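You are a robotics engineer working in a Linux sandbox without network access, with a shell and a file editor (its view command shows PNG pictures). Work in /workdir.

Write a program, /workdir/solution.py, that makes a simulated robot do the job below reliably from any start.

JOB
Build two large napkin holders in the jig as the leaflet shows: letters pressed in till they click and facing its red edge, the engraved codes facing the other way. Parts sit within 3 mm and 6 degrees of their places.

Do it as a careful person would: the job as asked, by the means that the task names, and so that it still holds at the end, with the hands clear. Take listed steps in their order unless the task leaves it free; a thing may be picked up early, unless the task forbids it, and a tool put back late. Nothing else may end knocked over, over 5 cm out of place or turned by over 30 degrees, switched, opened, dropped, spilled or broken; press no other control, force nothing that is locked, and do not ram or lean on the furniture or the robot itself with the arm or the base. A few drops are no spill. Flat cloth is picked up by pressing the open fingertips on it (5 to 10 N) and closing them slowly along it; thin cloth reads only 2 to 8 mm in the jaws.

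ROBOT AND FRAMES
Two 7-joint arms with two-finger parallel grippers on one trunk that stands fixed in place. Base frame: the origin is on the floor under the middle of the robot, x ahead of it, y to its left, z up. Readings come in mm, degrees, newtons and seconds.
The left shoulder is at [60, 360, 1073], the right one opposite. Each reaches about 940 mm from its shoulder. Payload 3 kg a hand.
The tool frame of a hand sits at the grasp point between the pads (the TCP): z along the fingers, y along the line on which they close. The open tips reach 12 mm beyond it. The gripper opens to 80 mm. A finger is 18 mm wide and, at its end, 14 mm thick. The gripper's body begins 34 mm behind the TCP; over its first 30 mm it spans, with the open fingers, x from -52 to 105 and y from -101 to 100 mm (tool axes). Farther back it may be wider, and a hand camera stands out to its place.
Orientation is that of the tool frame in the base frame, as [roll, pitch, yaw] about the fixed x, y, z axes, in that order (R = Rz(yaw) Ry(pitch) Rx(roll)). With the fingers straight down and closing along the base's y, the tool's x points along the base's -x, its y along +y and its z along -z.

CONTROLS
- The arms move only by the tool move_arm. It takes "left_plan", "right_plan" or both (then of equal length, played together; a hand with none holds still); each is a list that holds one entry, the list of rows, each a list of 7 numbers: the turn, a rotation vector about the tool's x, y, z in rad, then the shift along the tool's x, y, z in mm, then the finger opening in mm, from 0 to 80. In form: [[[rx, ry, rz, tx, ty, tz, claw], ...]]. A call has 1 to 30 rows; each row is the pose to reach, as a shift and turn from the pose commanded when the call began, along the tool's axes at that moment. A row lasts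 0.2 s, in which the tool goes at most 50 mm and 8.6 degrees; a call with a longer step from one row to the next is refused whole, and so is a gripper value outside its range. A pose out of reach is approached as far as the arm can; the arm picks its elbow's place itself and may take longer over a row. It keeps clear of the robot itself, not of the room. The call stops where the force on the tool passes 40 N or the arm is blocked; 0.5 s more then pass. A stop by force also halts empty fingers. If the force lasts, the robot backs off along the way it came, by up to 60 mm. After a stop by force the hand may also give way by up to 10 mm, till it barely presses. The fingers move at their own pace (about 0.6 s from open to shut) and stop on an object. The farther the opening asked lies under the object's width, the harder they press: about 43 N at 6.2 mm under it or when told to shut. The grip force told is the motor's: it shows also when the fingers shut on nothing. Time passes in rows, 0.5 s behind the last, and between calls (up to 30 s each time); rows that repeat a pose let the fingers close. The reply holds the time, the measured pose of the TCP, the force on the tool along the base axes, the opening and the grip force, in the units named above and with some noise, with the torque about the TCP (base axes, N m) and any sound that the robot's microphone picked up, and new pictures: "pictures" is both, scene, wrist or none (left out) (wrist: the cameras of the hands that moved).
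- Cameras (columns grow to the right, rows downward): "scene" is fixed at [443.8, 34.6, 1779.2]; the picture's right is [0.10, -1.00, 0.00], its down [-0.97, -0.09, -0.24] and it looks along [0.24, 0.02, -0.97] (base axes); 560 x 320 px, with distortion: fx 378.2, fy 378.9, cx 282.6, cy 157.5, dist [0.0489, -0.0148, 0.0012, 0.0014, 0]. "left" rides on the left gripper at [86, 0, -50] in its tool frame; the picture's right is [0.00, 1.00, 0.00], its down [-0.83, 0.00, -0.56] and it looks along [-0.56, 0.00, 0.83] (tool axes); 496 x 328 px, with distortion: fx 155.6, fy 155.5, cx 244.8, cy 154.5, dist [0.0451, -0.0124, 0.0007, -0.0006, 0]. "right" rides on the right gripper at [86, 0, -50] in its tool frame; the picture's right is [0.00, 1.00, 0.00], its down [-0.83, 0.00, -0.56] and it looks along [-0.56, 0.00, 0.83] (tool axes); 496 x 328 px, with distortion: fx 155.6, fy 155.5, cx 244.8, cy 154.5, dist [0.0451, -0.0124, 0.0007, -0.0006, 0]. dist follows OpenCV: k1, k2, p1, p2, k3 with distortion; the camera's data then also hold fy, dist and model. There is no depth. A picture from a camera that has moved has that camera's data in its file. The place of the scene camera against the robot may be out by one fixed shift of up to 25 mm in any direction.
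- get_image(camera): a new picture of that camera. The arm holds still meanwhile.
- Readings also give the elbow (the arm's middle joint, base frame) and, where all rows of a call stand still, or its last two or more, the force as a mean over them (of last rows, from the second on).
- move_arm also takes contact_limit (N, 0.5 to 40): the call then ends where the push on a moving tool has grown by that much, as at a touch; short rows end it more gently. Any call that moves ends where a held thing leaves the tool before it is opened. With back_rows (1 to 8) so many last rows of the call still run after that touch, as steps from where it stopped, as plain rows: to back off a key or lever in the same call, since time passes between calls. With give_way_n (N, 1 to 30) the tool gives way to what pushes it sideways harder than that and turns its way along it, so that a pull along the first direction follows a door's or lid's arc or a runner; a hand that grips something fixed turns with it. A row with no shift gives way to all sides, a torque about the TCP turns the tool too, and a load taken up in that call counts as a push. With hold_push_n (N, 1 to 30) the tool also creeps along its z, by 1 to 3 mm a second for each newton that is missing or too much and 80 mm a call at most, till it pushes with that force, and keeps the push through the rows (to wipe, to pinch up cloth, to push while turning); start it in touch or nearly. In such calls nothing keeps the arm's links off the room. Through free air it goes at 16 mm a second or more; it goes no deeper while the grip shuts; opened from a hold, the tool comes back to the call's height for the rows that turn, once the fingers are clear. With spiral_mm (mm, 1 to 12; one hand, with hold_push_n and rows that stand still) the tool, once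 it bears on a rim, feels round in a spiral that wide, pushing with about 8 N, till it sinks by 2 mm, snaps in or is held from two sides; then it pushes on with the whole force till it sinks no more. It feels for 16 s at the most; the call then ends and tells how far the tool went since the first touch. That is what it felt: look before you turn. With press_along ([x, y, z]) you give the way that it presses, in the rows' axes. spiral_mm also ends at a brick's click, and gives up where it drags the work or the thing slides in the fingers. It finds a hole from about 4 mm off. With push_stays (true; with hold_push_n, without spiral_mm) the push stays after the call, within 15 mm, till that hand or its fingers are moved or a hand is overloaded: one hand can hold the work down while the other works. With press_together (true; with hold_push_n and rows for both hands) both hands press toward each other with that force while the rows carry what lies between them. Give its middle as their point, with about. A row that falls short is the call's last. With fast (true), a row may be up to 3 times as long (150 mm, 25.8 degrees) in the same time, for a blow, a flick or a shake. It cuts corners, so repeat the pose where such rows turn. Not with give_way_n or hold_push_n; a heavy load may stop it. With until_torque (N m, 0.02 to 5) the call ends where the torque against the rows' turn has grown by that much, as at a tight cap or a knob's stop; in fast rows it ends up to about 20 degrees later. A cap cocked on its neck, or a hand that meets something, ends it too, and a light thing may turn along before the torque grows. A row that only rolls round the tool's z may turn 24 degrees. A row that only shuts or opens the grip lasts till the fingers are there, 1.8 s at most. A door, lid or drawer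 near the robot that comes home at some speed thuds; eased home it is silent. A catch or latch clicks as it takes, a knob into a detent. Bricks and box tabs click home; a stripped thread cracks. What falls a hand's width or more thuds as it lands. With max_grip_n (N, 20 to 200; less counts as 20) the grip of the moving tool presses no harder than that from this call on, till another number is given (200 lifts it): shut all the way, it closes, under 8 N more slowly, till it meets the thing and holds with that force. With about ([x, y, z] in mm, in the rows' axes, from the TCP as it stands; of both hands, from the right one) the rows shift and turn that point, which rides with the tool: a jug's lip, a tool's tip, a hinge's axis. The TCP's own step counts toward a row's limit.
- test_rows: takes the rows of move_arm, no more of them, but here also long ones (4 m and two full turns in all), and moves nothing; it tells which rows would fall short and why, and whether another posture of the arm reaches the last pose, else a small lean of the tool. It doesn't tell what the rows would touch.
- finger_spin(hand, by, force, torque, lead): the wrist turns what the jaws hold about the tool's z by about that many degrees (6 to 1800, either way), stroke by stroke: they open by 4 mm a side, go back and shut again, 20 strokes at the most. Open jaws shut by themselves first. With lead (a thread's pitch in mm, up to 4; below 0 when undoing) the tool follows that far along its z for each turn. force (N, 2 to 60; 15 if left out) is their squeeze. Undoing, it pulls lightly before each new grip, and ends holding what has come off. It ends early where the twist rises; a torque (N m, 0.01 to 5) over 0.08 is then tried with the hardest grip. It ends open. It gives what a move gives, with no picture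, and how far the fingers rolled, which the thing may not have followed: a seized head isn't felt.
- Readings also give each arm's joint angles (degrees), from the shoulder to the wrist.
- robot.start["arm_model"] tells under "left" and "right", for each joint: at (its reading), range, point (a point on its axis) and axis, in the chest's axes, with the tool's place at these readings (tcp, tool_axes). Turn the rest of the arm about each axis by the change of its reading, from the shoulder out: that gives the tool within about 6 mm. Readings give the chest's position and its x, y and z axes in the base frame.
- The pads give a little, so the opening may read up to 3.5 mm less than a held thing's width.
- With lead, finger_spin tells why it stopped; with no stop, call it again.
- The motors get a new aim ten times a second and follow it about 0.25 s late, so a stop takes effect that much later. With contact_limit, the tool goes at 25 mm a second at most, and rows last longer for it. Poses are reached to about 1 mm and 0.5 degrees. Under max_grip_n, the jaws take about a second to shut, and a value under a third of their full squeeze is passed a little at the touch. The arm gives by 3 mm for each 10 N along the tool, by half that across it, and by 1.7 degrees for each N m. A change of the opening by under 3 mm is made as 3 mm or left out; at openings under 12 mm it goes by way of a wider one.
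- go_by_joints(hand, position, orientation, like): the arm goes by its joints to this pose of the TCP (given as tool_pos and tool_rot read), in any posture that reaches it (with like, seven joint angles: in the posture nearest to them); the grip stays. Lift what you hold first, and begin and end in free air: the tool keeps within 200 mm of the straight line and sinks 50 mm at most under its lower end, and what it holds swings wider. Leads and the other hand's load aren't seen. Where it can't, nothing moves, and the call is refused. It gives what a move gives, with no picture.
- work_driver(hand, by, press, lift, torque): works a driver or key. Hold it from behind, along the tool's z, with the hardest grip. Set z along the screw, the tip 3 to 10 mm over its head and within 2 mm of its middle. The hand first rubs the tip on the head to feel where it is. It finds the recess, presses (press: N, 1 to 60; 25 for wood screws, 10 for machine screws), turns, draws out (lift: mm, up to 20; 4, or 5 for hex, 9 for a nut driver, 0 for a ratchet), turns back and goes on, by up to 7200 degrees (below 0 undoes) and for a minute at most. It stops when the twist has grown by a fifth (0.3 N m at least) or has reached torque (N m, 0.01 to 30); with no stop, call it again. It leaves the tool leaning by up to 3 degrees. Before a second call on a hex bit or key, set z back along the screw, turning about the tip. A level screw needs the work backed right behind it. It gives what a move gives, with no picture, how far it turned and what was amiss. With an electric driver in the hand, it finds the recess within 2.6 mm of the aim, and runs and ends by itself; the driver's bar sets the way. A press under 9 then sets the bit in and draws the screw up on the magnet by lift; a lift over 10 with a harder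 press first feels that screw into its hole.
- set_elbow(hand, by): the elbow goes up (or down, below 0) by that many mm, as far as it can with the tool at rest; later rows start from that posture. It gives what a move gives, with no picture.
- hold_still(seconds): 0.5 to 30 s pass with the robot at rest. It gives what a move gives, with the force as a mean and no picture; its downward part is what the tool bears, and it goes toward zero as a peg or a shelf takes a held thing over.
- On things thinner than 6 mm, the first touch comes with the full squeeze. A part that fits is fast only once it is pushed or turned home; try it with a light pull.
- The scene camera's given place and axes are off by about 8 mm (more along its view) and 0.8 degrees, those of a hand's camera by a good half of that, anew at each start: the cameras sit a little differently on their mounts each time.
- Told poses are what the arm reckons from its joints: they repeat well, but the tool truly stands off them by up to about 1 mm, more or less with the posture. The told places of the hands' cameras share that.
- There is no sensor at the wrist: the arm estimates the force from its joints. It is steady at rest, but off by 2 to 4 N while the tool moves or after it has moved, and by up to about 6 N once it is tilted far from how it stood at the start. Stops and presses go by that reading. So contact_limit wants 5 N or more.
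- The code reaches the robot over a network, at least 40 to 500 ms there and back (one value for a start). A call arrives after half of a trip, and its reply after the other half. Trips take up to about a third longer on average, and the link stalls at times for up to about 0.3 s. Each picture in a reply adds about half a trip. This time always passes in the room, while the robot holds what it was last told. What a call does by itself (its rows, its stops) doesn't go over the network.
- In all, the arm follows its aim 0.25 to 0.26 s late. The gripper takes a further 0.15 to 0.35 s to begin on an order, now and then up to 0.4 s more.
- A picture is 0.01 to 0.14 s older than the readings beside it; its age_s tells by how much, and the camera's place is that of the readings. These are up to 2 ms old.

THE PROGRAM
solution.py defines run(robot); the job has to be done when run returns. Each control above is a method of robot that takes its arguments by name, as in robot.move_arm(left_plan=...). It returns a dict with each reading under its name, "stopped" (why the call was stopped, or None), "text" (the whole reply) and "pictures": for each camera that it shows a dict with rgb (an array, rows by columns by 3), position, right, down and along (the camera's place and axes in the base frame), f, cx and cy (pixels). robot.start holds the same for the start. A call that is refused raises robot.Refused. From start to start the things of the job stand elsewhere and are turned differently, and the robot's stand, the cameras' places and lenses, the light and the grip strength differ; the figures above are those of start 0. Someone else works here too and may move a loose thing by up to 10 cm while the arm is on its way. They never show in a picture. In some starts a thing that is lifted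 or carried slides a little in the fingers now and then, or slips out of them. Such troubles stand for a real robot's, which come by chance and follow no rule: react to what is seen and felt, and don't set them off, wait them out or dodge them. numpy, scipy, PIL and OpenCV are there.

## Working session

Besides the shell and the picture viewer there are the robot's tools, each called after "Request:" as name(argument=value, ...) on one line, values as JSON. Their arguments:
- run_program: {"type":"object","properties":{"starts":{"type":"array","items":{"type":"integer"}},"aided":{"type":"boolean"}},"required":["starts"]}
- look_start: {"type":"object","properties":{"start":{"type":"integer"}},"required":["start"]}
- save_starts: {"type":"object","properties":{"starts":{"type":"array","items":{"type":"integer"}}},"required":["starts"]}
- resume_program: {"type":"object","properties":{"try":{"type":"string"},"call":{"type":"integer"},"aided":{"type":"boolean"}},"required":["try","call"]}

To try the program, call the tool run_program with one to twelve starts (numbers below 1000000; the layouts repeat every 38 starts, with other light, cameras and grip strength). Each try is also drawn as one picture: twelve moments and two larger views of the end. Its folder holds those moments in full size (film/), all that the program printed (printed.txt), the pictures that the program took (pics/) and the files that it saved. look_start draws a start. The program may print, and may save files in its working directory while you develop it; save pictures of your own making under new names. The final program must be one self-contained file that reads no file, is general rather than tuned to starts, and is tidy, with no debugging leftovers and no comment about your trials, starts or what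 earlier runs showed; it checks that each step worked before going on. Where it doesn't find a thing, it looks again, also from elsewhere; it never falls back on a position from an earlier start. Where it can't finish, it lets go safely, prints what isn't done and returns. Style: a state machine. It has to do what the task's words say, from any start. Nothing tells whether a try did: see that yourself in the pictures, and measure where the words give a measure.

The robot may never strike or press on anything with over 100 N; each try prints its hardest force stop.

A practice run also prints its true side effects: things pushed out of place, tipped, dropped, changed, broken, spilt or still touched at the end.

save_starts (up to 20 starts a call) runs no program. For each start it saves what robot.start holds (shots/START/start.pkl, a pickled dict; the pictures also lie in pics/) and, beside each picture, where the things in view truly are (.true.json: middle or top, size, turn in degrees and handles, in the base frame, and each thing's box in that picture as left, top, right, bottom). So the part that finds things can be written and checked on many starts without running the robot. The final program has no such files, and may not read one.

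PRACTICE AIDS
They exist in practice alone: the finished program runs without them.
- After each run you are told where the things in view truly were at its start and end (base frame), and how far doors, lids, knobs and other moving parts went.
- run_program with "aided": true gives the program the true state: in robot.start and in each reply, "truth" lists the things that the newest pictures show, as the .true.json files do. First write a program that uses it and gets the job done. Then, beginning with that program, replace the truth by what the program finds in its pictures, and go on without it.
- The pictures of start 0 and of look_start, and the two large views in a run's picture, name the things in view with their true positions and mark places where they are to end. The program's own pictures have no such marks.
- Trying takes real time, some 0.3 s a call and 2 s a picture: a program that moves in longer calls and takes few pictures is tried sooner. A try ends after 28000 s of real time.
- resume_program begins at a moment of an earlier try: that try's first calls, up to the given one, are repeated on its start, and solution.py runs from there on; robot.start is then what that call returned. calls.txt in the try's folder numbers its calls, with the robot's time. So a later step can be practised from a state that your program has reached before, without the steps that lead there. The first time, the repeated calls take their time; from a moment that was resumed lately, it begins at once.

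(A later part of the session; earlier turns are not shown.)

```bash
cd /workdir; cat src/3_arm.py src/8_job.py
```

```text
# ---------------------------------------------------------------- the arms

class Failed(Exception):
    """A step did not work."""


class Unreached(Failed):
    """The joints did not allow a move."""


AHEAD = turn('z', -90)          # a frame in which v points away from the robot
TRAVEL_HEIGHT = 905.0
LONGEST_STRETCH = 715.0
WRIST_DOWN = np.array((20, 15, 0, 120, 0, 55, -120))            # postures, as joint angles
WRIST_AHEAD = np.array((30, 25, -5, 125, -135, 45, -20))
WRIST_INWARD = np.array((15, 0, 0, 135, 65, 35, 75))
WRIST_ROUND = np.array((45, 35, -38, 110, -20, 52, 110))
WRIST_LEANING = np.array((10, 20, -5, 115, 45, 55, -115))
SWING = ((0, 0, 0), (65, -35, 35), (50, 0, 55), (30, 0, 72), (0, 0, 75))     # from down to ahead: heading, yaw, tilt
WOBBLE = [shift(*(2.0 * (1 - k / 17) * np.array([np.cos(2.1 * k), np.sin(2.1 * k), (-1) ** k]))) for k in range(18)]


def by_corner(pose, side):
    """The tool's pose that puts a corner of the fingertips, toward the camera (1) or away from it (-1), at `pose`."""
    return pose @ shift(-9 * side, 0, -12)


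def spaced(start, end, count):
    """Evenly spaced poses after `start`, up to `end`."""
    vector = to_vector(inv(start) @ end)
    return [start @ from_vector(vector * k / count) for k in range(1, count + 1)]


def line(start, end, step=45.0, angle=8.0):
    distance, degrees = gap(start, end)
    return spaced(start, end, max(1, int(np.ceil(max(distance / step, degrees / angle)))))


class Arm:
    """One arm. `aim` is the pose last commanded and `pose` the one last measured.
    `load` is the part in the hand and `held` its pose in the tool's frame."""

    def __init__(self, robot, side):
        self.robot, self.side = robot, side
        self.sign = 1 if side == 'left' else -1
        self.chest, self.model = shift(*robot.start['chest position']), robot.start['arm_model'][side]
        self.shoulder = apply(self.chest, self.model['point'][0])
        self.mount, self.white = np.eye(4), np.ones(3, np.float32)
        self.claw, self.clicks = 80.0, 0
        self.load = self.held = None
        self.staging = (560, self.sign * 220, 1010)
        self.parking = shift(430, self.sign * 370, 1000) @ AHEAD @ self.hand(45)
        self.read(robot.start)
        self.aim = self.pose
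        self.camera = inv(self.pose) @ camera_pose(robot.start['pictures'][side])

    def read(self, reply, aim=None):
        self.pose = shift(*reply[f'{self.side}_tool_pos']) @ turn('xyz', reply[f'{self.side}_tool_rot'])
        self.force = np.array(reply[f'{self.side}_ft_force'])
        self.opening = reply[f'{self.side}_gripper_width']
        self.joints = np.array(reply[f'{self.side}_joint angles'])
        self.reply, self.stopped = reply, reply['stopped']
        self.aim = self.pose if self.stopped else aim
        self.clicks += 'snap' in reply['text']
        if self.load and (self.opening < 2 or 'left the tool' in reply['text']):
            self.unload(Status.LOST)
            raise Failed(f'it slipped out of the {self.side} hand')

    # ------------------------------------------------------------ poses

    def hand(self, yaw=0.0, tilt=0.0, lean=0.0):
        """An orientation in a frame with w up. At zero the fingers point down and close along u,
        with the camera toward v. Yaw turns the camera outward, lean tips the fingers inward and
        tilt tips them toward v."""
        return turn('zyx', (self.sign * yaw, -self.sign * lean, tilt)) @ turn('xz', (180, 90))

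    def pinch(self, u, v, depth, tilt):
        """The tool's pose on a face: closing along u, its lowest edge at (u, v) and that deep."""
        return by_corner(shift(u, v, -depth) @ self.hand(0, tilt), 1 if tilt < 0 else -1)

    def attitude(self, pose):
        """How far the fingers are swung from straight down, as a rotation vector, and the yaw."""
        swing = unit(np.array([pose[1, 2], -pose[0, 2], 0])) * np.degrees(np.arccos(np.clip(-pose[2, 2], -1, 1)))
        yaw = self.sign * heading(from_vector(np.r_[-swing, 0, 0, 0]) @ pose)
        return np.r_[swing, (yaw + 55) % 360 - 55]

    def stretch(self, pose):
        """The distance from the shoulder to the wrist at this pose."""
        to_wrist = (self.shoulder - pose[:3, 3]) @ pose[:3, :3] + (0, 0, 207)
        return np.hypot(to_wrist[2], np.hypot(*to_wrist[:2]) - 88)

    def bend(self, pose):
        """How far the wrist is bent down from the forearm at this pose, with the elbow up."""
        reach, stretch = apply(pose, (0, 0, -207)) - self.shoulder, np.clip(self.stretch(pose), 100, LONGEST_STRETCH)
        dip = np.arctan2(-reach[2], np.hypot(*reach[:2])) + np.arccos((393 ** 2 + stretch ** 2 - 327 ** 2) / (2 * 393 * stretch))
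        return np.degrees(np.arctan2(-pose[2, 2], pose[:2, 2] @ unit(reach[:2])) - dip) - 14

    def forward(self, joints):
        """The tool's pose at these joint angles."""
        pose, tool = self.chest, shift(*self.model['tcp'])
        tool[:3, :3] = np.transpose(self.model['tool_axes'])
        for point, axis, angle in zip(np.array(self.model['point']), np.array(self.model['axis']), joints - self.model['at']):
            pose = pose @ shift(*point) @ from_vector(np.r_[axis * angle, 0, 0, 0]) @ shift(*-point)
        return pose @ tool

    def solve_joints(self, pose, posture):
        """The joint angles nearest to the posture that give the pose."""
        low, high = np.transpose(self.model['range']) + ((2,), (-2,))
        return least_squares(lambda q: np.r_[to_vector(inv(pose) @ self.forward(q)) * (3, 3, 3, 1, 1, 1), 0.003 * (q - posture)],
                             np.clip(posture, low + 1, high - 1), bounds=(low, high), max_nfev=60).x

    def least_tilt(self, pose_at, start=0.0, limit=LONGEST_STRETCH - 10):
        """The smallest tilt from `start` on at which the arm reaches `pose_at(tilt)`."""
        for tilt in np.arange(start, max(start + 5, 70), 0.5):
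            if self.stretch(pose_at(tilt)) <= limit:
                return tilt
        raise Failed(f'the {self.side} arm cannot reach that far')

    def facing(self, place, distance, yaw=0.0, tilt=0.0, lean=0.0, aside=0.0):
        """A pose from which the camera sees the place beside the fingers, or by an angle aside of there."""
        x, y, z = apply(turn('x', aside), (0.33 * distance, 0, -0.95 * distance))
        return place @ self.hand(yaw, tilt, lean) @ shift(x - 86, y, z + 50)

    def over(self, place, distance=130.0, yaw=0.0, tilt=20.0, lean=0.0):
        """Like `facing`, with more tilt where the reach asks for it."""
        tilt = self.least_tilt(lambda t: self.facing(place, distance, yaw, t, lean), tilt, LONGEST_STRETCH - 20)
        return self.facing(place, distance, yaw, tilt, lean)

    @property
    def turned_up(self):
        """Whether the wrist is turned over, so that the fingers can point ahead."""
        return self.joints[4] < -75 and self.aim[0, 2] > 0.7 and self.aim[2, 0] > 0.4

    # ------------------------------------------------------------ motions

    def plan(self, poses):
        vectors = [to_vector(inv(self.aim) @ pose) for pose in poses]
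        return {f'{self.side}_plan': [[[float(x) for x in (*np.radians(v[:3]), *v[3:], self.claw)] for v in vectors]]}

    def reaches(self, *targets):
        """Whether the joints allow a sweep through these poses."""
        poses = [pose for a, b in zip((self.aim,) + targets, targets) for pose in self.sweep(b, a)[::-4][::-1]]
        text = self.robot.test_rows(**self.plan(poses))['text']  # note
        if 'every row is in reach' not in text: note('unreached', len(targets), self.attitude(targets[-1]).round(), extra(text)[:110])
        return 'every row is in reach' in text  # note
        return 'every row is in reach' in self.robot.test_rows(**self.plan(poses))['text']

    def play(self, poses, claw=None, **options):
        """Goes through the poses. False if something stopped the arm."""
        self.claw = self.claw if claw is None else claw
        for k in range(0, len(poses), 20):
            self.read(self.robot.move_arm(**self.plan(poses[k:k + 20]), **options), poses[k:k + 20][-1])
            if self.stopped:
                return False
        return True

    def play_with(self, other, poses, others):
        """Goes through the poses while the other arm goes through its own."""
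        moved = self.play(poses, **other.plan(others))
        other.read(self.reply, others[-1])
        return moved

    def move(self, *targets, step=45.0, angle=8.0):
        """Goes through free air, and checks that it got there."""
        for _ in range(2):
            poses = [p for a, b in zip((self.aim,) + targets, targets) for p in line(a, b, step, angle)]
            if not self.play(poses + poses[-1:]):
                raise Failed(f'the {self.side} arm was stopped ({self.stopped})')
            distance, degrees = gap(self.aim, self.pose)
            if distance < 6 and degrees < 2:
                return
            note('off', to_vector(inv(self.aim) @ self.pose))
            self.aim, targets = self.pose, targets[-1:]
        raise Unreached(f'the {self.side} arm did not get to its pose')

    def sweep(self, target, start=None):
        """Poses that lead straight to the target and turn the way round that the wrist allows."""
        a, b = (np.r_[self.attitude(pose), pose[:3, 3]] for pose in (self.aim if start is None else start, target))
        count = int(max(np.linalg.norm((b - a)[:3]) + abs(b[3] - a[3]), np.linalg.norm((b - a)[4:]) / 5.5) / 8) + 1
        steps = [a + (b - a) * k / count for k in range(1, count)]
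        return [from_vector(np.r_[x[:3], x[4:]]) @ AHEAD @ self.hand(x[3]) for x in steps] + [target]

    def rise(self, height):
        if self.aim[2, 3] < height - 1:
            self.move(at_height(self.aim, height))

    def travel(self, target, height=TRAVEL_HEIGHT, **pace):
        """Goes up, across and down."""
        self.rise(height)
        self.move(*self.sweep(at_height(target, max(height, target[2, 3]))), **pace)
        if target[2, 3] < height:
            self.move(target)

    def by_joints(self, pose, posture):
        """Goes to the pose by the joints, in the posture nearest to that one. False if there is no way."""
        angles = Rotation.from_matrix(pose[:3, :3]).as_euler('xyz', degrees=True)
        try:
            reply = self.robot.go_by_joints(hand=self.side, position=pose[:3, 3].tolist(), orientation=angles.tolist(),
                                            like=self.solve_joints(pose, posture).tolist())
        except self.robot.Refused as e:
            note('refused', desc(pose), e)
            return False
        self.read(reply, pose)
        note('joints', self.side, self.joints.round(), '%.1f' % self.robot.dt)
        if self.stopped:
            raise Failed(f'the {self.side} arm was stopped ({self.stopped})')
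        return True

    def repose(self, point, orientation, posture):
        """Goes to a point in free air, and there by the joints to that orientation and posture."""
        for x, outward, z in ((0, 0, 0), (-20, 30, 20), (20, -30, 30), (0, 60, 50)):
            spot = np.add(point, (x, self.sign * outward, z))
            with suppress(Unreached):
                self.move(placed(self.aim, spot))
            if self.by_joints(placed(orientation, spot), posture):
                return
        raise Failed(f'the {self.side} wrist found no way to turn over')

    def by_steps(self, poses, posture):
        """Turns the wrist through poses at one place to a posture, in steps so short that the fingers stay near it."""
        self.move(*self.sweep(poses[0]))
        postures = np.linspace(self.joints, posture, len(poses))
        if not all(self.by_joints(pose, posture) for pose, posture in zip(poses[1:], postures[1:])):
            self.repose(raised(self.aim, 110)[:3, 3], poses[-1], posture)

    def swing(self, place, up):
        """Turns the fingers from down to ahead, or back."""
        poses = [place @ turn('z', self.sign * outward) @ self.hand(yaw, tilt) for outward, yaw, tilt in SWING]
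        self.by_steps(poses if up else poses[::-1], WRIST_AHEAD if up else WRIST_DOWN - (0, 0, 0, 0, 0, 0, 45))

    def turn_up(self):
        if not self.turned_up:
            self.repose(self.staging, AHEAD @ self.hand(0, 70), WRIST_AHEAD)

    def park(self):
        """Takes the arm out of the way, in its plain posture."""
        if gap(self.aim, self.parking)[0] > 1:
            with suppress(Unreached):
                self.rise(960)
                if self.turned_up:
                    self.move(shift(*self.staging) @ AHEAD @ self.hand(0, 70))
            self.repose(self.staging, self.parking, WRIST_DOWN)
            self.move(self.parking)

    def stand_off(self):
        """Takes the arm so far out that the other can work on its side."""
        far = shift(-130, self.sign * 240, 90) @ self.parking
        if gap(self.aim, far)[0] > 1:
            self.park()
            self.move(far)

    def lean(self, target, step=1.5):
        """Goes toward a target that lies a little inside something. Gives the pose at which it rests."""
        self.play(line(self.aim, target, step, 2.0) + [target] * 2)
        return self.pose

    def settle(self, target, tolerance=0.35, point=(0, 0, 0)):
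        """Brings a point of the tool's frame to rest where the target has it, in fading wobbles, which free
        the joints of their friction. What is left of the error is the arm's sag, and goes into `aim`."""
        for k in range(6):
            self.move(*[target @ wobble for wobble in WOBBLE])
            error = apply(self.pose, point) - apply(target, point)
            if gap(self.pose, target)[1] > 0.7:
                self.aim = self.pose
            elif (np.abs(error) < tolerance).all():
                break
            else:
                self.aim = shift(*error / (k + 1)) @ self.aim

    def touch(self, place, v, tilt):
        """The pose of a level face, at the height at which the shut fingertips feel it."""
        tips = self.pinch(0, v, 0, tilt)
        self.move(raised(place, 3) @ tips)
        for depth in (2.5, 4.5, 6.5):
            felt = at_height(place, (self.lean(raised(place, -depth) @ tips, 1) @ inv(tips))[2, 3])
            note('touch', (felt - place)[2, 3], self.force)
            if (felt - place)[2, 3] > 1.3 - depth:
                break
        self.move(raised(felt, 8) @ tips)
        return felt

    # ------------------------------------------------------------ the fingers and the camera

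    def grip(self, opening, force=200):
        """Opens or shuts the fingers."""
        self.play([self.aim] * 3, opening, max_grip_n=force)

    def seize(self, part, pose, width, slack=0.0):
        """Shuts the fingers on the part at that pose, and checks that they hold something of that width."""
        before = self.claw
        self.grip(0, part.grip_force)
        note('seize', part.name, self.opening, width)
        if not width - 3.5 - slack < self.opening < width + 2 + slack:
            self.grip(min(max(before, width + 8), 80))
            raise Failed(f'the {self.side} hand did not get hold of it')
        self.load, self.held = part, inv(self.pose) @ pose
        part.status = Status.HELD

    def unload(self, status):
        self.load.pose, self.load.status = self.pose @ self.held, status
        self.load = None

    def release(self, opening, status):
        """Lets go of the load, which then has that status."""
        self.unload(status)
        self.grip(min(opening, 80))

    def look(self):
        """Comes to rest and takes a picture."""
        self.play([self.aim], pictures='wrist')
        return View(self.reply['pictures'][self.side], self.pose @ self.camera, self.mount, self.white, self.pose, self.opening)


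def park(arms):
    """Parks the arms, first the one that is most in the other's way."""
    for arm in sorted(arms, key=lambda arm: arm.sign * arm.aim[1, 3] - 300 * arm.turned_up):
        arm.park()


# ---------------------------------------------------------------- the job

class State(Enum):
    SURVEY = auto()             # find the jig, the cameras' mounts and the pockets
    CHOOSE = auto()             # decide which part is next
    SEARCH = auto()             # look for a part that has gone astray
    RESTOCK = auto()            # move it toward its home
    FIND = auto()               # look at the part at its home
    TAKE = auto()
    INSTALL = auto()
    RECOVER = auto()            # get clear after a step has failed
    INSPECT = auto()            # see that the plates stand upright
    FINISH = auto()
    DONE = auto()


MOST_FAILURES, MOST_MOVES = 12, 20              # for one part


class Job:
    def __init__(self, robot):
        self.robot = robot
        self.arms = [Arm(robot, 'left'), Arm(robot, 'right')]
        self.kits, self.parts, self.faults = [], [], []
        self.part = self.failed_in = None
        self.failures = 0

    def run(self, state=State.SURVEY):
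        while state is not State.DONE:
            checkpoint(self, state)  # note
            try:
                state = getattr(self, state.name.lower())()
            except (Failed, ValueError, self.robot.Refused) as trouble:
                note('FAILED', state.name, self.part.name if self.part else '', trouble)
                print(f'{state.name.lower()} ({self.part.name if self.part else "the job"}): {trouble}')
                state = self.after_failure(state)
        self.report()

    def after_failure(self, state):
        self.failed_in = state
        if state is State.FINISH:
            return State.DONE
        if self.part:
            self.part.failures += 1
            return State.RECOVER if self.part.failures < MOST_FAILURES + 4 else State.FINISH
        self.failures += 1
        return state if self.failures < 3 else State.FINISH

    def survey(self):
        park(self.arms)
        for arm in self.arms:
            arm.grip(80)
        jig = find_jig(self.arms[0])
        self.kits = left, right = [Kit(*arms, jig) for arms in (self.arms, self.arms[::-1])]
        for kit in self.kits:
            kit.helper.park()
            kit.calibrate()
            kit.measure_pocket()
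        left.list_parts(right)
        right.list_parts(left)
        self.parts = [left.foot, right.foot, left.front, right.front, *left.characters, *right.characters, left.rear, right.rear]
        return State.CHOOSE

    def choose(self):
        """Parts that have gone astray come first. One that keeps failing waits till the others have made room."""
        astray = [part for part in self.parts if part.status in (Status.ASTRAY, Status.LOST)]
        ready = [part for part in self.parts if part.status is Status.WAITING and part.due]
        self.part = min(astray + ready, key=lambda part: part.failures // 5, default=None)
        return State.SEARCH if self.part in astray else State.FIND if self.part else State.INSPECT

    def others(self):
        """The other parts, where their places are known."""
        return [part for part in self.parts if part is not self.part and part.status in (Status.WAITING, Status.ASTRAY, Status.FITTED)]

    def search(self):
        part = self.part
        park(self.arms)
        part.status = Status.LOST
        part.recheck()
        if part.status is Status.LOST:
            Search(part, self.kits, self.others()).run()
            part.classify()
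        if part.status is Status.ASTRAY and part.moves >= MOST_MOVES:
            part.status = Status.LEFT
        return State.RESTOCK if part.status is Status.ASTRAY else State.CHOOSE

    def restock(self):
        self.part.moves += 1
        Restock(self.part, self.kits, self.others()).run()
        return State.INSTALL if self.part.status is Status.HELD else State.SEARCH

    def find(self):
        self.part.find()
        return State.TAKE

    def take(self):
        self.part.take()
        return State.INSTALL

    def install(self):
        self.part.install()
        return State.CHOOSE

    def recover(self):
        part = self.part
        part.back_off()
        again = self.failed_in is State.INSTALL and part.failures % part.tries_per_grip and part.failures < MOST_FAILURES
        for arm in self.arms:
            if arm.load and again:
                return State.INSTALL
            if arm.load:
                Restock(part, self.kits, self.others()).put_aside(arm)
        if part.failures >= MOST_FAILURES and part.status is not Status.FITTED:
            part.status = Status.LEFT
        park(self.arms)
        return State.CHOOSE

    def inspect(self):
        for kit in self.kits:
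            plates = [plate for plate in (kit.front, kit.rear) if plate.status is Status.FITTED]
            for attempt in range(3 if plates else 0):
                view = kit.overhead()
                self.faults += [f'the {plate.name} is not seen in its slots' for plate in plates if not plate.stands(view)]
                plates = [plate for plate in plates if abs(plate.lean(plate.pose)) > (2.4 if attempt else 1.6)]
                if not plates:
                    break
                for plate in plates:
                    if attempt < 2:
                        plate.straighten()
                    else:
                        self.faults.append(f'the {plate.name} leans')
        return State.FINISH

    def finish(self):
        for arm in self.arms:
            if arm.load:
                self.part = arm.load
                Restock(self.part, self.kits, self.others()).put_aside(arm)
        park(self.arms)
        return State.DONE

    def report(self):
        faults = [f'the {part.name} is not fitted' for part in self.parts if part.status is not Status.FITTED] + self.faults
        if not self.parts:
            faults.append('nothing was built')
        print('Not done: ' + '; '.join(faults) if faults else 'Both napkin holders are built.')


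def run(robot):
    Job(robot).run()
```

```bash
cd /workdir; cat src/4_kit.py; cat dev/final.py
```

```text
# ---------------------------------------------------------------- a kit and its parts

UPRIGHT = turn('x', 90)         # a plate that stands with its face toward the red edge
TABLE, TABLE_EDGE = -8.0, -280.0                # its w and v in the jig's frame
TRAY_TOP = 12.3                 # the faces of the characters on their rails, in the jig's frame
CALIBRATION_VIEWS = [(105, 200, 0, 20), (150, 110, 0, 20), (55, 110, 0, 20), (105, 120, 0, -5), (105, 130, 0, 45),
                     (105, 120, 45, 10), (105, 120, 90, 0, -15), (105, 120, 90, 0, 15), (105, 120, 135, 0),
                     (135, 110, 180, -10), (75, 110, 180, -10)]
AROUND = np.array(sorted(product(range(-2, 3), repeat=2), key=lambda p: p[0] ** 2 + 1.1 * p[1] ** 2))


class Status(Enum):
    WAITING = auto()            # at its home
    ASTRAY = auto()             # elsewhere, at its pose
    LOST = auto()               # not seen since it was at its pose
    HELD = auto()
    FITTED = auto()
    LEFT = auto()               # given up


def find_jig(arm):
    """The jig's pose, from its red edge."""
    for x, outward, tilt in ((560, 60, 25), (480, 0, 15), (620, 160, 35), (560, -60, 25)):
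        arm.travel(shift(x, outward * arm.sign, 1000) @ AHEAD @ arm.hand(0, tilt))
        view = arm.look()
        score, pose = view.search(RED_EDGE, shift(730, 0, 748) @ AHEAD, 200, range(-12, 13, 3), 0.5)[0]
        fit = Fit(RED_EDGE, [view], pose, FLAT)
        note('jig', score, fit.share)
        if score > 0.5:
            return fit.pose @ shift(0, 46.4)
    raise Failed('the jig was not found')


class Kit:
    """The pocket and the parts on one side, with the arm on that side and the other as its helper."""

    def __init__(self, arm, helper, jig):
        self.arm, self.helper, self.jig = arm, helper, jig
        self.out = -arm.sign
        self.pocket = self.other = self.foot = self.front = self.rear = None
        self.characters = []

    def place(self, outward, v, w):
        return self.jig @ shift(self.out * outward, v, w)

    def calibrate(self):
        """Finds how the arm's camera sits, from views of the two letters and a touch on one of them."""
        arm = self.arm
        trays = {glyph.shape: glyph.tray for glyph in GLYPHS if not glyph.digit}

        def centre_jig(poses):
            self.jig = shift(*np.mean([(pose - self.place(*trays[shape], TRAY_TOP))[:3, 3] for shape, pose in poses], 0)) @ self.jig

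        sightings = []
        for outward, distance, *angles in CALIBRATION_VIEWS:
            arm.travel(arm.over(self.place(outward, -129.5, TRAY_TOP), distance, *angles), 0 if sightings else TRAVEL_HEIGHT)
            view = arm.look()
            matches = {shape: view.search(shape, self.place(*tray, TRAY_TOP), 25 if sightings else 45)[0][1] for shape, tray in trays.items()}
            fits = {shape: Fit(shape, [view], pose, (0.7, 0.7, 10, 10, 10, 5)) for shape, pose in matches.items()}
            seen = [shape for shape in trays if fits[shape].share > 0.6]
            if seen and not sightings:
                centre_jig((shape, matches[shape]) for shape in seen)
            sightings += [(shape, view, fits[shape]) for shape in seen]
        if len(sightings) < 6:
            raise Failed(f'the {arm.side} camera did not see the letters')
        _, poses, _ = calibrate(sightings)
        letter, v = (poses[LETTER_N], 0) if LETTER_N in poses else (poses[LETTER_K], -6)
        arm.grip(0)
        arm.travel(raised(letter, 20) @ arm.pinch(0, v, 0, 3), 0)
        height = arm.touch(letter, v, 3)[2, 3]
        arm.grip(80)
        arm.mount, poses, scatter = calibrate(sightings, height)
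        note('mount', to_vector(arm.mount), scatter, len(sightings))
        if scatter > 0.5:
            raise Failed(f'the views of the {arm.side} camera do not agree')
        centre_jig(poses.items())
        bare = apply(self.jig, [[(self.out * 210, v, TABLE) for v in range(-250, -60, 5)]])
        arm.white = np.median(np.vstack([view.sample(view.rgb, bare)[view.sees(view.project(bare))] for _, view, _ in sightings]), 0)

    def measure_pocket(self):
        arm, self.pocket = self.arm, self.place(POCKET_U, 0, 0)
        views = []
        for distance, *angles in ((150, 0, 30), (130, 90, 10, -10)):
            arm.travel(arm.over(self.pocket @ shift(0, -10), distance, *angles), 860)
            views.append(arm.look())
        top = raised(self.pocket, FENCE_HEIGHT)
        guesses = [top] + [pose for reach in (6, 25) for _, pose in views[0].search(FENCES, top, reach, (-2, 0, 2))[:1]]
        fit = max((Fit(FENCES, views, guess, LYING[:5] + (3,)) for guess in guesses), key=lambda fit: fit.share)
        note('pocket', desc(fit.pose), fit.share, to_vector(inv(top) @ fit.pose))
        if fit.share < 0.65:
            raise Failed(f'the {arm.side} pocket was not found')
        self.pocket = raised(levelled(fit.pose), -FENCE_HEIGHT)
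        self.jig = self.pocket @ shift(-self.out * POCKET_U)

    def list_parts(self, other):
        self.other = other
        self.foot = Foot(self)
        self.front = DrilledPlate(self)
        self.rear = EngravedPlate(self)
        self.characters = [Character(self, glyph) for glyph in GLYPHS]

    def watch(self, height=37.0, tilt=60.0, lean=15.0):
        """The helper's view from the front, of a place that high over the foot."""
        helper = self.helper
        pose = helper.over(self.foot.pose @ shift(-self.out * 20, -25, height), 200, 0, tilt, lean)
        if not helper.turned_up:
            helper.turn_up()
            helper.travel(shift(-50) @ pose)
        helper.move(pose)
        return helper.look()

    def overhead(self):
        """The arm's view from right above the foot, between the plates."""
        arm = self.arm
        self.helper.park()
        arm.travel(arm.over(levelled(self.foot.pose) @ shift(0, -17), 235, 0, 15), 920)
        return arm.look()


class Part:
    """A part of a kit. It waits at `home`, and `pose` is where it was last seen or left.

    It is built in by `find`, `take` and `install`, once the part that it `needs` is fitted.
    The pads turn it by up to `give` degrees as they shut on it."""
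    grip_force, tries_per_grip, give = 200, 3, 3

    def __init__(self, kit, name, shape, home, needs=None):
        self.kit, self.arm, self.helper, self.out = kit, kit.arm, kit.helper, kit.out
        self.name, self.shape, self.needs = f'{kit.arm.side} {name}', shape, needs
        self.body = np.vstack([shape.points, shape.points - (0, 0, shape.thickness)])
        self.home = self.pose = home
        self.status, self.failures, self.moves = Status.WAITING, 0, 0

    @property
    def due(self):
        """Whether it is the part's turn."""
        return not self.needs or self.needs.status is Status.FITTED

    @property
    def at_home(self):
        return (np.abs(to_vector(inv(self.home) @ self.pose)) < (4, 4, 8, 5, 5, 2.5)).all()

    @property
    def face_down(self):
        return self.home[2, 2] < -0.5

    @property
    def upside(self):
        """From the face's frame to that of the side which lies up at its home, and back."""
        return self.shape.flip if self.face_down else np.eye(4)

    def accept(self, fit, share):
        """Takes the fit for the part's pose at home, if it is good enough."""
        note('find', self.name, desc(inv(self.pose) @ fit.pose), fit.share, fit.holes)
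        if fit.share < share:
            self.status = Status.LOST
            raise Failed('it is not where it was expected')
        self.pose = fit.pose

    def sight(self, arm, distance, height=TRAVEL_HEIGHT, spread=LYING, **angles):
        """Looks at the part where it lies flat, and fits its shape."""
        upper = levelled(self.pose @ self.upside)
        arm.travel(arm.over(upper, distance, **angles), height)
        view = arm.look()
        return Fit(self.shape, [view], view.search(self.shape, upper, 25, range(-10, 11, 5))[0][1] @ self.upside, spread)

    def back_off(self):
        """Takes the hands out of tight places, after a step has failed."""
        for arm in (self.arm, self.helper):
            if arm.load:
                arm.move(raised(arm.aim, 20))
            elif arm.aim[2, 3] < TRAVEL_HEIGHT + 50:
                arm.move(arm.aim @ shift(0, 0, -25))

    # ------------------------------------------------------------ once it has gone astray

    def recheck(self):
        """Looks for the part in those of its places that a search cannot make out."""

    def signs(self, pose, views):
        """How much the views speak for the part's back being where the pose has it."""
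        return 0.0

    def classify(self):
        """Notes whether the part, as it was found, needs no moving."""
        self.home = min(self.homes(), key=lambda home: gap(home, self.pose)[1])
        self.status = Status.WAITING if self.at_home else Status.ASTRAY

    def homes(self):
        """The poses in which the part can wait."""
        return [self.home]

    def site(self, u, v, angle=None):
        """The frame of a grip, which closes along its x: at that angle to u, or else on the faces."""
        return shift(u, v, -self.shape.thickness / 2) @ (turn('y', 90) if angle is None else turn('z', angle))

    def entries(self, grasp):
        """Poses from which the part can be installed with that grasp, with a cost for each."""
        return []

    def remaining(self, poses):
        """A cost of what is left to do once the part is let go in these orientations."""
        costs = [np.where(poses[:, 2, 2] < -0.94, 85.0, np.inf)]
        for home in self.homes():
            slant = np.degrees(np.arccos(np.clip(poses[:, :3, 2] @ home[:3, 2], -1, 1)))
            falls_back = slant < 82 - np.degrees(np.arctan(self.shape.thickness / 2 / self.shape.half.min()))
            askew = 6 - 2 * (poses[:, :3, :3] * home[:3, :3]).sum((1, 2))
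            costs.append(np.where(falls_back, 30 + (slant / 25) ** 2 + askew, np.inf))
        return np.min(costs, 0)


class Foot(Part):
    def __init__(self, kit):
        super().__init__(kit, 'foot', FOOT, kit.place(315, -200.5, 14.6))

    @property
    def seat(self):
        return raised(self.kit.pocket, FOOT_THICKNESS)

    def tipped(self, tilt):
        """The foot in its pocket, with its far edge raised."""
        return self.kit.pocket @ shift(0, -FOOT_WIDTH / 2) @ turn('x', tilt) @ shift(0, FOOT_WIDTH / 2, FOOT_THICKNESS)

    def find(self):
        self.helper.park()
        self.accept(self.sight(self.arm, 170, yaw=180, tilt=0), 0.45)

    def take(self):
        """Pushes the foot a little away from the rack behind it, and grips it across its width."""
        arm = self.arm
        arm.grip(0)
        start, end = (by_corner(levelled(self.pose) @ shift(0, v, -6) @ arm.hand(180, 10), 1) for v in (34, 22))
        arm.travel(start, 0)
        arm.move(end, step=3)
        arm.move(raised(start, 25))
        arm.grip(80)
        self.pose = self.pose @ shift(0, -8)
        self.accept(self.sight(arm, 170, 0, yaw=180, tilt=0), 0.45)
        gripped = levelled(self.pose) @ shift(0, -7)
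        arm.travel(by_corner(gripped @ shift(self.out * 10, 0, -6) @ arm.hand(90, 3, 20), 1))
        arm.seize(self, gripped, FOOT_WIDTH)
        arm.move(shift(-15, 0, 30) @ arm.aim)

    def measure_hold(self):
        arm = self.arm
        fit = Fit(FOOT, [arm.look()], arm.pose @ arm.held, FREE, 10)
        note('held', desc(inv(arm.pose @ arm.held) @ fit.pose), fit.share)
        arm.held = inv(arm.pose) @ fit.pose

    def install(self):
        """Lays the foot between the fences. Where the reach asks for a tilt, it is slid against the near ones."""
        arm, pocket = self.arm, self.kit.pocket

        def pose_at(tilt, u=0.0, v=0.0, w=0.0):
            return pocket @ shift(u, v, w) @ inv(pocket) @ self.tipped(tilt) @ inv(arm.held)

        self.measure_hold()
        tilt = arm.least_tilt(lambda t: pose_at(t, 0, 2), 1)
        behind = 2.5 if tilt > 7 else 0.0
        if gap(arm.aim, pose_at(tilt))[0] > 80:
            arm.move(*[placed(arm.aim, self.kit.place(70, v, 45)[:3, 3]) for v in (-200, -65)])
        arm.travel(pose_at(tilt, 0, behind, 25), 0)
        self.measure_hold()
        for u, v in 1.2 * AROUND[:9] + (0, behind):
            arm.settle(pose_at(tilt, u, v, 9), 0.5)
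            height = (arm.lean(pose_at(tilt, u, v, -2)) - pose_at(tilt))[2, 3]
            note('down', tilt, u, v, height, arm.force)
            if height < (4.4 if behind else 2.5):
                break
        else:
            raise Failed('it did not go between the fences')
        arm.lean(pose_at(tilt, u, v, height))
        if behind:
            arm.lean(pose_at(tilt, u, -2, height), 1)
            arm.lean(placed(arm.aim, arm.pose[:3, 3]))
        arm.release(FOOT_WIDTH + 6, Status.LOST)
        arm.move(raised(arm.aim, 30))
        arm.grip(80)
        self.pose = self.seat
        self.accept(self.sight(arm, 140, 0, FREE, tilt=25), 0.45)
        if not self.seated(self.pose):
            raise Failed('it does not lie flat in its pocket')
        self.status = Status.FITTED

    def measure_seat(self):
        """Looks again where the foot lies, past the plate that stands in its front slots."""
        fit = Fit(FOOT, [self.kit.overhead()], self.pose, LYING, 4, lambda points, _: points[:, 1] > -12)
        note('foot', to_vector(inv(self.pose) @ fit.pose), to_vector(inv(self.seat) @ fit.pose), fit.share)
        if fit.share > 0.5 and self.seated(fit.pose):
            self.pose = fit.pose

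    def seated(self, pose):
        error = to_vector(inv(self.seat) @ pose)
        return np.abs(error[:3]).max() < 2.5 and np.abs(error[3:]).max() < 3

    def classify(self):
        super().classify()
        if self.seated(self.pose):
            self.status = Status.FITTED

    def sites(self):
        """Where the part can be gripped: the grip's frame, the width there and a cost."""
        return ([(self.site(u, 0, 90), FOOT_WIDTH, abs(u) / 10) for u in (0, -20, 20, -45, 45)]
                + [(self.site(0, v), FOOT_THICKNESS, 5) for v in (-20, 20)])

    def entries(self, grasp):
        return [(self.tipped(tilt), tilt / 4) for tilt in (1, 8, 15, 22) if grasp.arm is self.arm]
"""final.py [out]: the clean program from src"""
import glob,re,sys,ast
s=''.join(open(f).read() for f in sorted(glob.glob('/workdir/src/[1-9]_*.py')))
s='\n'.join(l for l in s.split('\n') if not re.search(r'\bnote\(|# note$',l))
s=s.replace('except self.robot.Refused as e:','except self.robot.Refused:')
ast.parse(s)
open(sys.argv[1] if len(sys.argv)>1 else '/workdir/solution.py','w').write(s)
# unused names
tree=ast.parse(s)
for fn in ast.walk(tree):
    if isinstance(fn,ast.FunctionDef):
        st={n.id for n in ast.walk(fn) if isinstance(n,ast.Name) and isinstance(n.ctx,ast.Store)}; ld={n.id for n in ast.walk(fn) if isinstance(n,ast.Name) and isinstance(n.ctx,ast.Load)}
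        un=st-ld-{'_'}
        if un: print('unused in',fn.name,un)
        ua={a.arg for a in fn.args.args}-ld-{'self','_'}
        if ua: print('unused arg in',fn.name,ua)
names=re.findall(r'^\s*(?:def|class) (\w+)',s,re.M)+re.findall(r'^([A-Z_]+)\b',s,re.M)
for n in set(names):
    if len(re.findall(r'\b'+n+r'\b',s))<2: print('once:',n)
import builtins
defined={n.id for n in ast.walk(tree) if isinstance(n,ast.Name) and isinstance(n.ctx,ast.Store)}|{n.name for n in ast.walk(tree) if isinstance(n,(ast.FunctionDef,ast.ClassDef))}|{a.arg for n in ast.walk(tree) if isinstance(n,ast.arguments) for a in n.args+n.kwonlyargs+[x for x in (n.vararg,n.kwarg) if x]}|{(a.asname or a.name) for n in ast.walk(tree) if isinstance(n,(ast.Import,ast.ImportFrom)) for a in n.names}|set(dir(builtins))|{n.name for n in ast.walk(tree) if isinstance(n,ast.ExceptHandler)}
print('undefined:',{n.id for n in ast.walk(tree) if isinstance(n,ast.Name)}-defined, 'lines',s.count('\n'),'longest',max(map(len,s.split('\n'))))
```

```bash
cd /workdir; cat src/5_plates.py
```

```text
# ---------------------------------------------------------------- the plates

BASE = shift(0, SHOULDER, -THICKNESS / 2)       # the line on which a plate stands


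def above_foot(points, _):
    return points[:, 1] > SHOULDER + 4


def between_pads(held):
    """The nearest pose in the hand at which a plate lies flat between the pads."""
    side = np.sign(held[1, 2])
    pose = aligned(held, 2, np.array([0, side, 0]))
    pose[1, 3] = side * THICKNESS / 2
    return pose


class Plate(Part):
    """A plate, whose face is the side that ends toward the red edge. Its slots are at `slot_v`.

    From the block on the helper's side, the helper lifts it by a tab and hands it to the arm."""

    def __init__(self, kit, name, shape, slot_v):
        self.block, self.slot_v = kit.other.place(315, 22.5, 51.3), slot_v
        super().__init__(kit, name, shape, self.block, kit.foot)

    @property
    def seat(self):
        return levelled(self.kit.foot.pose) @ shift(0, self.slot_v - THICKNESS / 2, -SHOULDER) @ UPRIGHT

    def stands(self, view):
        """Whether the view from above shows the plate in its slots. If so, its pose is noted."""
        view = view.balanced()
        fits = [Fit(self.shape, [view], self.leaning(self.seat, lean), (1.5, 0.7, 1, 3, 3, 1.5), 6, above_foot, ()) for lean in (-4, 0, 4)]
        fit = max(fits, key=lambda fit: fit.share)
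        u, v, w = apply(inv(self.seat) @ fit.pose, (0, PLATE_TOP, 0)) - (0, PLATE_TOP, 0)
        note('stands', self.name, u, v, w, fit.share)
        if fit.share < 0.5 or abs(u) > 8 or not -10 < v < 11:
            return False
        self.pose = self.leaning(self.seat, np.degrees(w / (PLATE_TOP - SHOULDER)))
        return True

    def lean(self, pose):
        """How far the plate's top leans toward the red edge."""
        return to_vector(inv(self.seat) @ pose)[0]

    def leaning(self, pose, degrees):
        return pose @ BASE @ turn('x', degrees - self.lean(pose)) @ inv(BASE)

    def by_top(self, depth, outward=48.0):
        """The arm's pose with its fingers astride the plate's top."""
        return shift(self.out * outward, PLATE_TOP - depth, -THICKNESS / 2) @ inv(UPRIGHT) @ self.arm.hand(90, 0, 35)

    def find(self):
        self.arm.park()
        self.accept(self.sight(self.helper, 140, tilt=25), 0.45)

    def take(self):
        giver, upper = self.helper, levelled(self.pose @ self.upside)
        tab = apply(self.upside, (-self.out * SLOT_U, 0, 0))[0]

        def pose_at(tilt, clear=-0.8):
            return by_corner(upper @ shift(tab, SHOULDER - clear, -9) @ giver.hand(0, tilt), 1)

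        tilt = giver.least_tilt(pose_at)
        if not self.face_down:
            self.await_plate(False)
        giver.grip(TAB_WIDTH + 11)
        giver.travel(pose_at(tilt, 7), 880)
        giver.settle(pose_at(tilt, 4), 0.6)
        giver.lean(pose_at(tilt))
        giver.seize(self, upper @ self.upside, TAB_WIDTH)
        giver.move(raised(giver.aim, 20))

    def turning_place(self):
        return self.kit.other.place(120, -75, 165)

    def meeting(self, backward):
        """The plate's pose as it changes hands. One that lay face down is then backward, and stands on a corner."""
        if backward:
            place = shift(600, -self.out * 40, self.kit.jig[2, 3] + 200) @ AHEAD @ turn('z', self.out * 15)
            return place @ UPRIGHT @ turn('z', -self.out * 45) @ self.shape.flip
        return self.kit.place(45, -55, 145) @ UPRIGHT

    def await_plate(self, backward):
        arm, ready = self.arm, self.meeting(backward) @ self.by_top(12) @ shift(0, 0, -110)
        if gap(arm.aim, ready)[0] > 1:
            arm.grip(30)
            if backward:
                arm.repose(ready[:3, 3] + (0, arm.sign * 160, 0), ready, WRIST_ROUND)
            arm.travel(ready)

    def measure_hold(self, holder, viewer):
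        fit = self.fit(viewer.look(), holder.pose @ holder.held)
        note('held', desc(inv(holder.pose @ holder.held) @ fit.pose), fit.share, fit.holes)
        holder.held = inv(holder.pose) @ fit.pose

    def hand_over(self):
        arm, giver = self.arm, self.helper
        self.measure_hold(giver, giver)
        backward = giver.held[2, 2] > 0
        if not giver.turned_up:
            giver.rise(890)
            giver.swing(self.turning_place(), up=True)
        self.await_plate(backward)
        offer = self.meeting(backward) @ inv(giver.held)
        giver.move(at_height(offer, 885), offer)
        self.measure_hold(giver, giver)
        plate = giver.pose @ giver.held
        arm.move(plate @ self.by_top(12) @ shift(0, 0, -30))
        arm.move(plate @ self.by_top(12), step=15)
        arm.seize(self, plate, THICKNESS)
        giver.release(40, Status.HELD)
        giver.move(giver.aim @ shift(0, 0, -70))
        self.measure_hold(arm, giver)
        arm.held = between_pads(arm.held)
        if backward:
            giver.move(shift(-30, giver.sign * 160) @ giver.aim)
            self.turn_round(250)

    def turn_round(self, height):
        """Turns the face of the held plate toward the robot, at that height over the rack."""
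        arm = self.arm
        arm.by_steps([self.kit.place(300, -130, height) @ arm.hand(180 + 90 * way, 0, -35 * way) for way in (1, 0, -1)], WRIST_LEANING)
        arm.move(self.hover(height - 82, self.out * 170))

    def tipped(self, tilt):
        """The plate in its slots, with its top tipped toward the robot."""
        tabs = shift(0, TAB_END, -THICKNESS / 2)
        return self.seat @ tabs @ turn('x', tilt) @ inv(tabs)

    def hover(self, height, across=0.0, behind=0.0, tilt=None):
        """The arm's pose with the held plate that high over its slots, tipped as far as the arm's reach asks for."""
        def pose_at(t):
            return self.seat @ shift(across, height, -behind) @ inv(self.seat) @ self.tipped(t) @ inv(self.arm.held)

        return pose_at(self.arm.least_tilt(pose_at, 0, LONGEST_STRETCH - 3) if tilt is None else tilt)

    def install(self):
        arm = self.arm
        if self.helper.load is self:
            self.hand_over()
        self.line_up()
        for across, behind in (1.6, 1.3) * AROUND[:21 if self.failures else 9]:
            seat = self.hover(0, across, behind)
            arm.move(raised(seat, 15))
            arm.settle(raised(seat, 13), 0.5, apply(arm.held, (0, TAB_END, 0)))
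            height = (arm.lean(raised(seat, 3.5), 2.5) - seat)[2, 3]
            if height < 7.2:
                height = (arm.lean(raised(seat, -3), 2.5) - seat)[2, 3]
            note('insert', across, behind, desc(inv(self.seat) @ arm.pose @ arm.held), arm.force)
            if -2.2 < height < 3.5 + abs(self.lean(seat @ arm.held)) / 4:
                break
        else:
            raise Failed('its tabs did not find their slots')
        arm.lean(raised(seat, height))
        arm.release(14, Status.LOST)
        arm.move(self.in_reach(self.hover(height, across, behind, 0)), step=3)
        arm.move(arm.aim @ shift(0, 0, -50))
        if not self.stands(self.kit.overhead()):
            raise Failed('it does not stand in its slots')
        self.status = Status.FITTED

    def in_reach(self, pose):
        """The pose, with the fingers tipped away from the robot as far as the arm's reach asks for."""
        def pose_at(tilt):
            return placed(turn('y', -tilt) @ pose, pose[:3, 3])

        return pose_at(self.arm.least_tilt(pose_at, 0, LONGEST_STRETCH - 3))

    def straighten(self):
        """Sets the standing plate upright between the nearly shut fingers."""
        arm = self.arm
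        astride = self.in_reach(self.leaning(self.pose, 0) @ self.by_top(0, 58))
        arm.grip(30)
        arm.travel(astride @ shift(0, 0, -40), 930)
        arm.settle(astride, 0.5)
        for opening in (20, 13, 8.5, 8.5, 30):
            arm.grip(opening)
        arm.move(astride @ shift(0, 0, -50))

    def recheck(self):
        if gap(self.pose, self.seat)[0] < 160 and self.stands(self.kit.overhead()):
            self.status = Status.FITTED

    def homes(self):
        return [self.block, self.block @ self.shape.flip]

    def sites(self):
        return ([(self.site(u, TAB_END + 3, 0), TAB_WIDTH, 0) for u in (-SLOT_U, SLOT_U)]
                + [(self.site(u, v), THICKNESS, 2) for u, v in ((-48, 46), (0, 46), (48, 46), (-65, 5), (65, 5), (0, -38))])

    def entries(self, grasp):
        """The arm can take the plate to its slots, and the helper can hand it over if it holds it as it would at the block."""
        if grasp.arm is self.arm:
            return [(self.tipped(tilt), tilt / 2) for tilt in (0, 4, 8)]
        tool = inv(grasp.held)
        if tool[0, 3] * self.out < 0 and tool[1, 3] < SHOULDER and tool[1, 0] > 0.85 and tool[1, 2] > -0.3:
            return [(raised(self.turning_place(), -25) @ self.helper.hand() @ grasp.held, 10 * (tool[2, 2] > 0))]
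        return []


class DrilledPlate(Plate):
    """The front plate. While a character is pressed in, the helper backs it at the v of `backstop`."""

    def __init__(self, kit):
        super().__init__(kit, 'drilled plate', DRILLED, -SLOT_V)
        self.backstop, self.backed = THICKNESS / 2 - SLOT_V + 0.5, False

    def fit(self, view, guess):
        near = shift(0, 0, -THICKNESS * (view.facing(DRILLED, guess) < 0))
        return Fit(DRILLED, [view], view.match_holes(DRILLED.holes, guess @ near, 15, FREE) @ inv(near), FREE, 2.5)

    def line_up(self):
        """Brings the plate over its slots, where the helper sees it together with the foot."""
        arm, foot = self.arm, self.kit.foot.pose
        arm.move(self.hover(70))
        view = self.kit.watch()
        seen = Fit(FOOT, [view], view.search(FOOT, foot, 8)[0][1], (0.4, 0.4, 1, 5, 5, 3))
        arm.move(self.hover(16))
        fit = self.fit(self.helper.look(), arm.pose @ arm.held)
        note('plate', desc(inv(arm.pose @ arm.held) @ fit.pose), fit.share, fit.holes, 'foot', desc(inv(foot) @ seen.pose), seen.share)
        error = to_vector(inv(arm.pose @ arm.held) @ shift(*(foot - seen.pose)[:3, 3]) @ fit.pose)
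        arm.held = arm.held @ from_vector(error * (0, 0, 1, 1, 1, 0))

    def open_holes(self):
        return DRILLED.holes[[hole for c in self.kit.characters if c.status is not Status.FITTED for hole in c.glyph.holes]]

    def see(self, view, leans=(-2, 0.5, 3), behind=0.0):
        """The standing plate as this view of the arm's camera shows it, sought at these leans."""
        view, holes = view.balanced(), self.open_holes()
        height = 0.4 if len(holes) > 4 and not behind else 0.02
        spread = (1, 0.7, 1, 2, 2, 2) if len(holes) == len(DRILLED.holes) else (1, 0.5, 0.15, 1.5, height, 1.5)
        fits = []
        for lean in leans:
            guess = self.leaning(self.pose @ shift(0, 0, -behind), lean)
            guess = Fit(DRILLED, [view], guess, (1, 0.02, 0.02, 1, 0.02, 1), 10, above_foot, holes[:0]).pose
            fits.append(Fit(DRILLED, [view], guess, spread, 4, above_foot, holes))
        fit = max(fits, key=lambda fit: fit.share + fit.holes / 10)
        note('plate', to_vector(inv(self.kit.pocket @ shift(0, -SLOT_V - THICKNESS / 2, FOOT_THICKNESS - SHOULDER) @ UPRIGHT) @ fit.pose), fit.holes, fit.share)
        if fit.share < 0.3:
            self.status = Status.LOST
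            raise Failed('the plate is not seen in its slots')
        return fit.pose

    def backing(self):
        """The helper's pose with its open fingers astride the plate's inner top corner, the rear one against the plate."""
        pocket = self.kit.pocket
        u = apply(inv(pocket), self.pose[:3, 3])[0]
        corner = pocket @ shift(u - self.out * 67, self.backstop, FOOT_THICKNESS - SHOULDER + 46.5)
        return corner @ turn('xz', (42, -self.out * 67)) @ turn('xz', (180, 90)) @ shift(0, self.out * 4.9, -12)

    def way_in(self):
        """The helper's poses from where it stands by up to the plate."""
        backing = self.backing()
        return shift(0, self.out * 120, 90) @ backing, shift(0, self.out * 25, 45) @ backing, backing @ shift(0, 0, -20)

    def stand_by(self):
        helper, standby = self.helper, self.way_in()[0]
        if gap(helper.aim, standby)[0] > 20:
            park((self.arm, helper))
            helper.grip(28)
            helper.repose(helper.staging, standby, WRIST_INWARD)
            helper.move(at_height(standby, 980), standby)

    def back(self):
        """Sets the helper's fingers astride the plate, so that it stands upright and can be pushed on."""
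        helper, self.backed = self.helper, True
        first, before = len(self.open_holes()) == len(DRILLED.holes), self.lean(self.pose)
        helper.move(*self.way_in()[1:])
        helper.move(self.backing(), step=5)
        helper.grip(13)
        for _ in range(2):
            self.pose = self.see(self.arm.look(), (-1, 1.5))
            lean = self.lean(self.pose)
            if not first and -1.2 < lean < max(1.3, before + 0.7):
                break
            self.backstop += 1.65 * np.clip(lean - 0.3, -2, 2.5) if abs(lean) > 0.7 else -1.0
            helper.move(self.backing(), step=1)
            if lean > 0.7:
                break

    def free(self):
        if self.backed:
            self.helper.grip(28)
            self.helper.move(*self.way_in()[::-1])
            self.backed = False


class EngravedPlate(Plate):
    """The rear plate. It waits upright in a rack, with its code toward the robot."""

    def __init__(self, kit):
        super().__init__(kit, 'engraved plate', ENGRAVED, SLOT_V)
        self.home = self.pose = kit.place(315, -110.5 - THICKNESS / 2, 56) @ UPRIGHT @ ENGRAVED.flip
        self.needs, self.racked = kit.front, True

    def homes(self):
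        return [self.home] if self.racked else super().homes()

    def fit(self, view, guess):
        return Fit(SHADED, [view], guess, FREE, 10)

    def fit_in_rack(self):
        arm, views = self.arm, []
        for outward, tilt in ((25, 35), (-25, 25)):
            place = self.home @ ENGRAVED.flip @ inv(UPRIGHT) @ shift(self.out * outward, 0, 10)
            arm.travel(arm.over(place, 180, 0, tilt), 0 if views else TRAVEL_HEIGHT)
            views.append(arm.look())
        return Fit(SHADED, views, Fit(SHADED, views, self.home, FREE, 10).pose, FREE, 6)

    def find(self):
        park((self.arm, self.helper))
        self.kit.foot.measure_seat()
        if not self.racked:
            return super().find()
        self.accept(self.fit_in_rack(), 0.4)

    def take(self):
        """Lifts the plate out of its rack and turns its code away."""
        if not self.racked:
            return super().take()
        arm, grasp = self.arm, self.pose @ self.by_top(8)
        arm.grip(30)
        arm.rise(980)
        arm.repose(raised(grasp, 140)[:3, 3], grasp, WRIST_ROUND)
        arm.move(grasp @ shift(0, 0, -40))
        arm.settle(grasp, 0.5)
        arm.seize(self, self.pose, THICKNESS)
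        arm.held = inv(self.by_top(8))
        arm.move(raised(arm.aim, 30), step=10)
        arm.move(raised(arm.aim, 35))
        self.turn_round(212)

    def line_up(self):
        """Shows the plate to the helper over the one in front, to see whether it has slid, and lowers it behind that."""
        arm = self.arm
        if apply(inv(self.seat), arm.aim[:3, 3])[2] > 30:
            arm.move(self.hover(130, 0, -75))
        arm.move(self.hover(130))
        view = self.kit.watch(175, 88, 0)
        fit = max((Fit(SHADED, [view], arm.pose @ arm.held @ turn('z', roll), (0.5, 0.5, 5, 5, 5, 1), 10) for roll in (0, -7, 7)), key=lambda fit: fit.share)
        error = to_vector(inv(arm.pose @ arm.held) @ fit.pose) * (0, 0, 1, 1, 1, 0)
        note('rear', desc(inv(arm.pose @ arm.held) @ fit.pose), fit.share)
        if fit.share > 0.5 and (np.abs(error[2:5]) > (1.8, 2, 3)).any():
            arm.held = arm.held @ from_vector(error)

    def recheck(self):
        """Unless the plate has dropped back into its rack, it has to wait on the block from now on."""
        super().recheck()
        if self.status is Status.LOST and self.racked:
            fit = self.fit_in_rack()
            note('rack', desc(inv(self.home) @ fit.pose), fit.share)
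            if fit.share > 0.4 and gap(self.home, fit.pose)[0] < 20:
                self.pose, self.status = fit.pose, Status.WAITING
            else:
                self.racked = False

    def signs(self, pose, views):
        """The code shows as a rough patch."""
        patch = apply(pose, [[(u, v, -THICKNESS) for u in range(-24, 25, 3)] for v in range(-30, 16, 3)])
        lights = [view.sample(view.light, patch) for view in views if view.facing(self.shape, pose) < -0.3]
        return sum(np.median(np.abs(np.diff(light))) / (light.mean() + 0.01) - 0.04 for light in lights)
```

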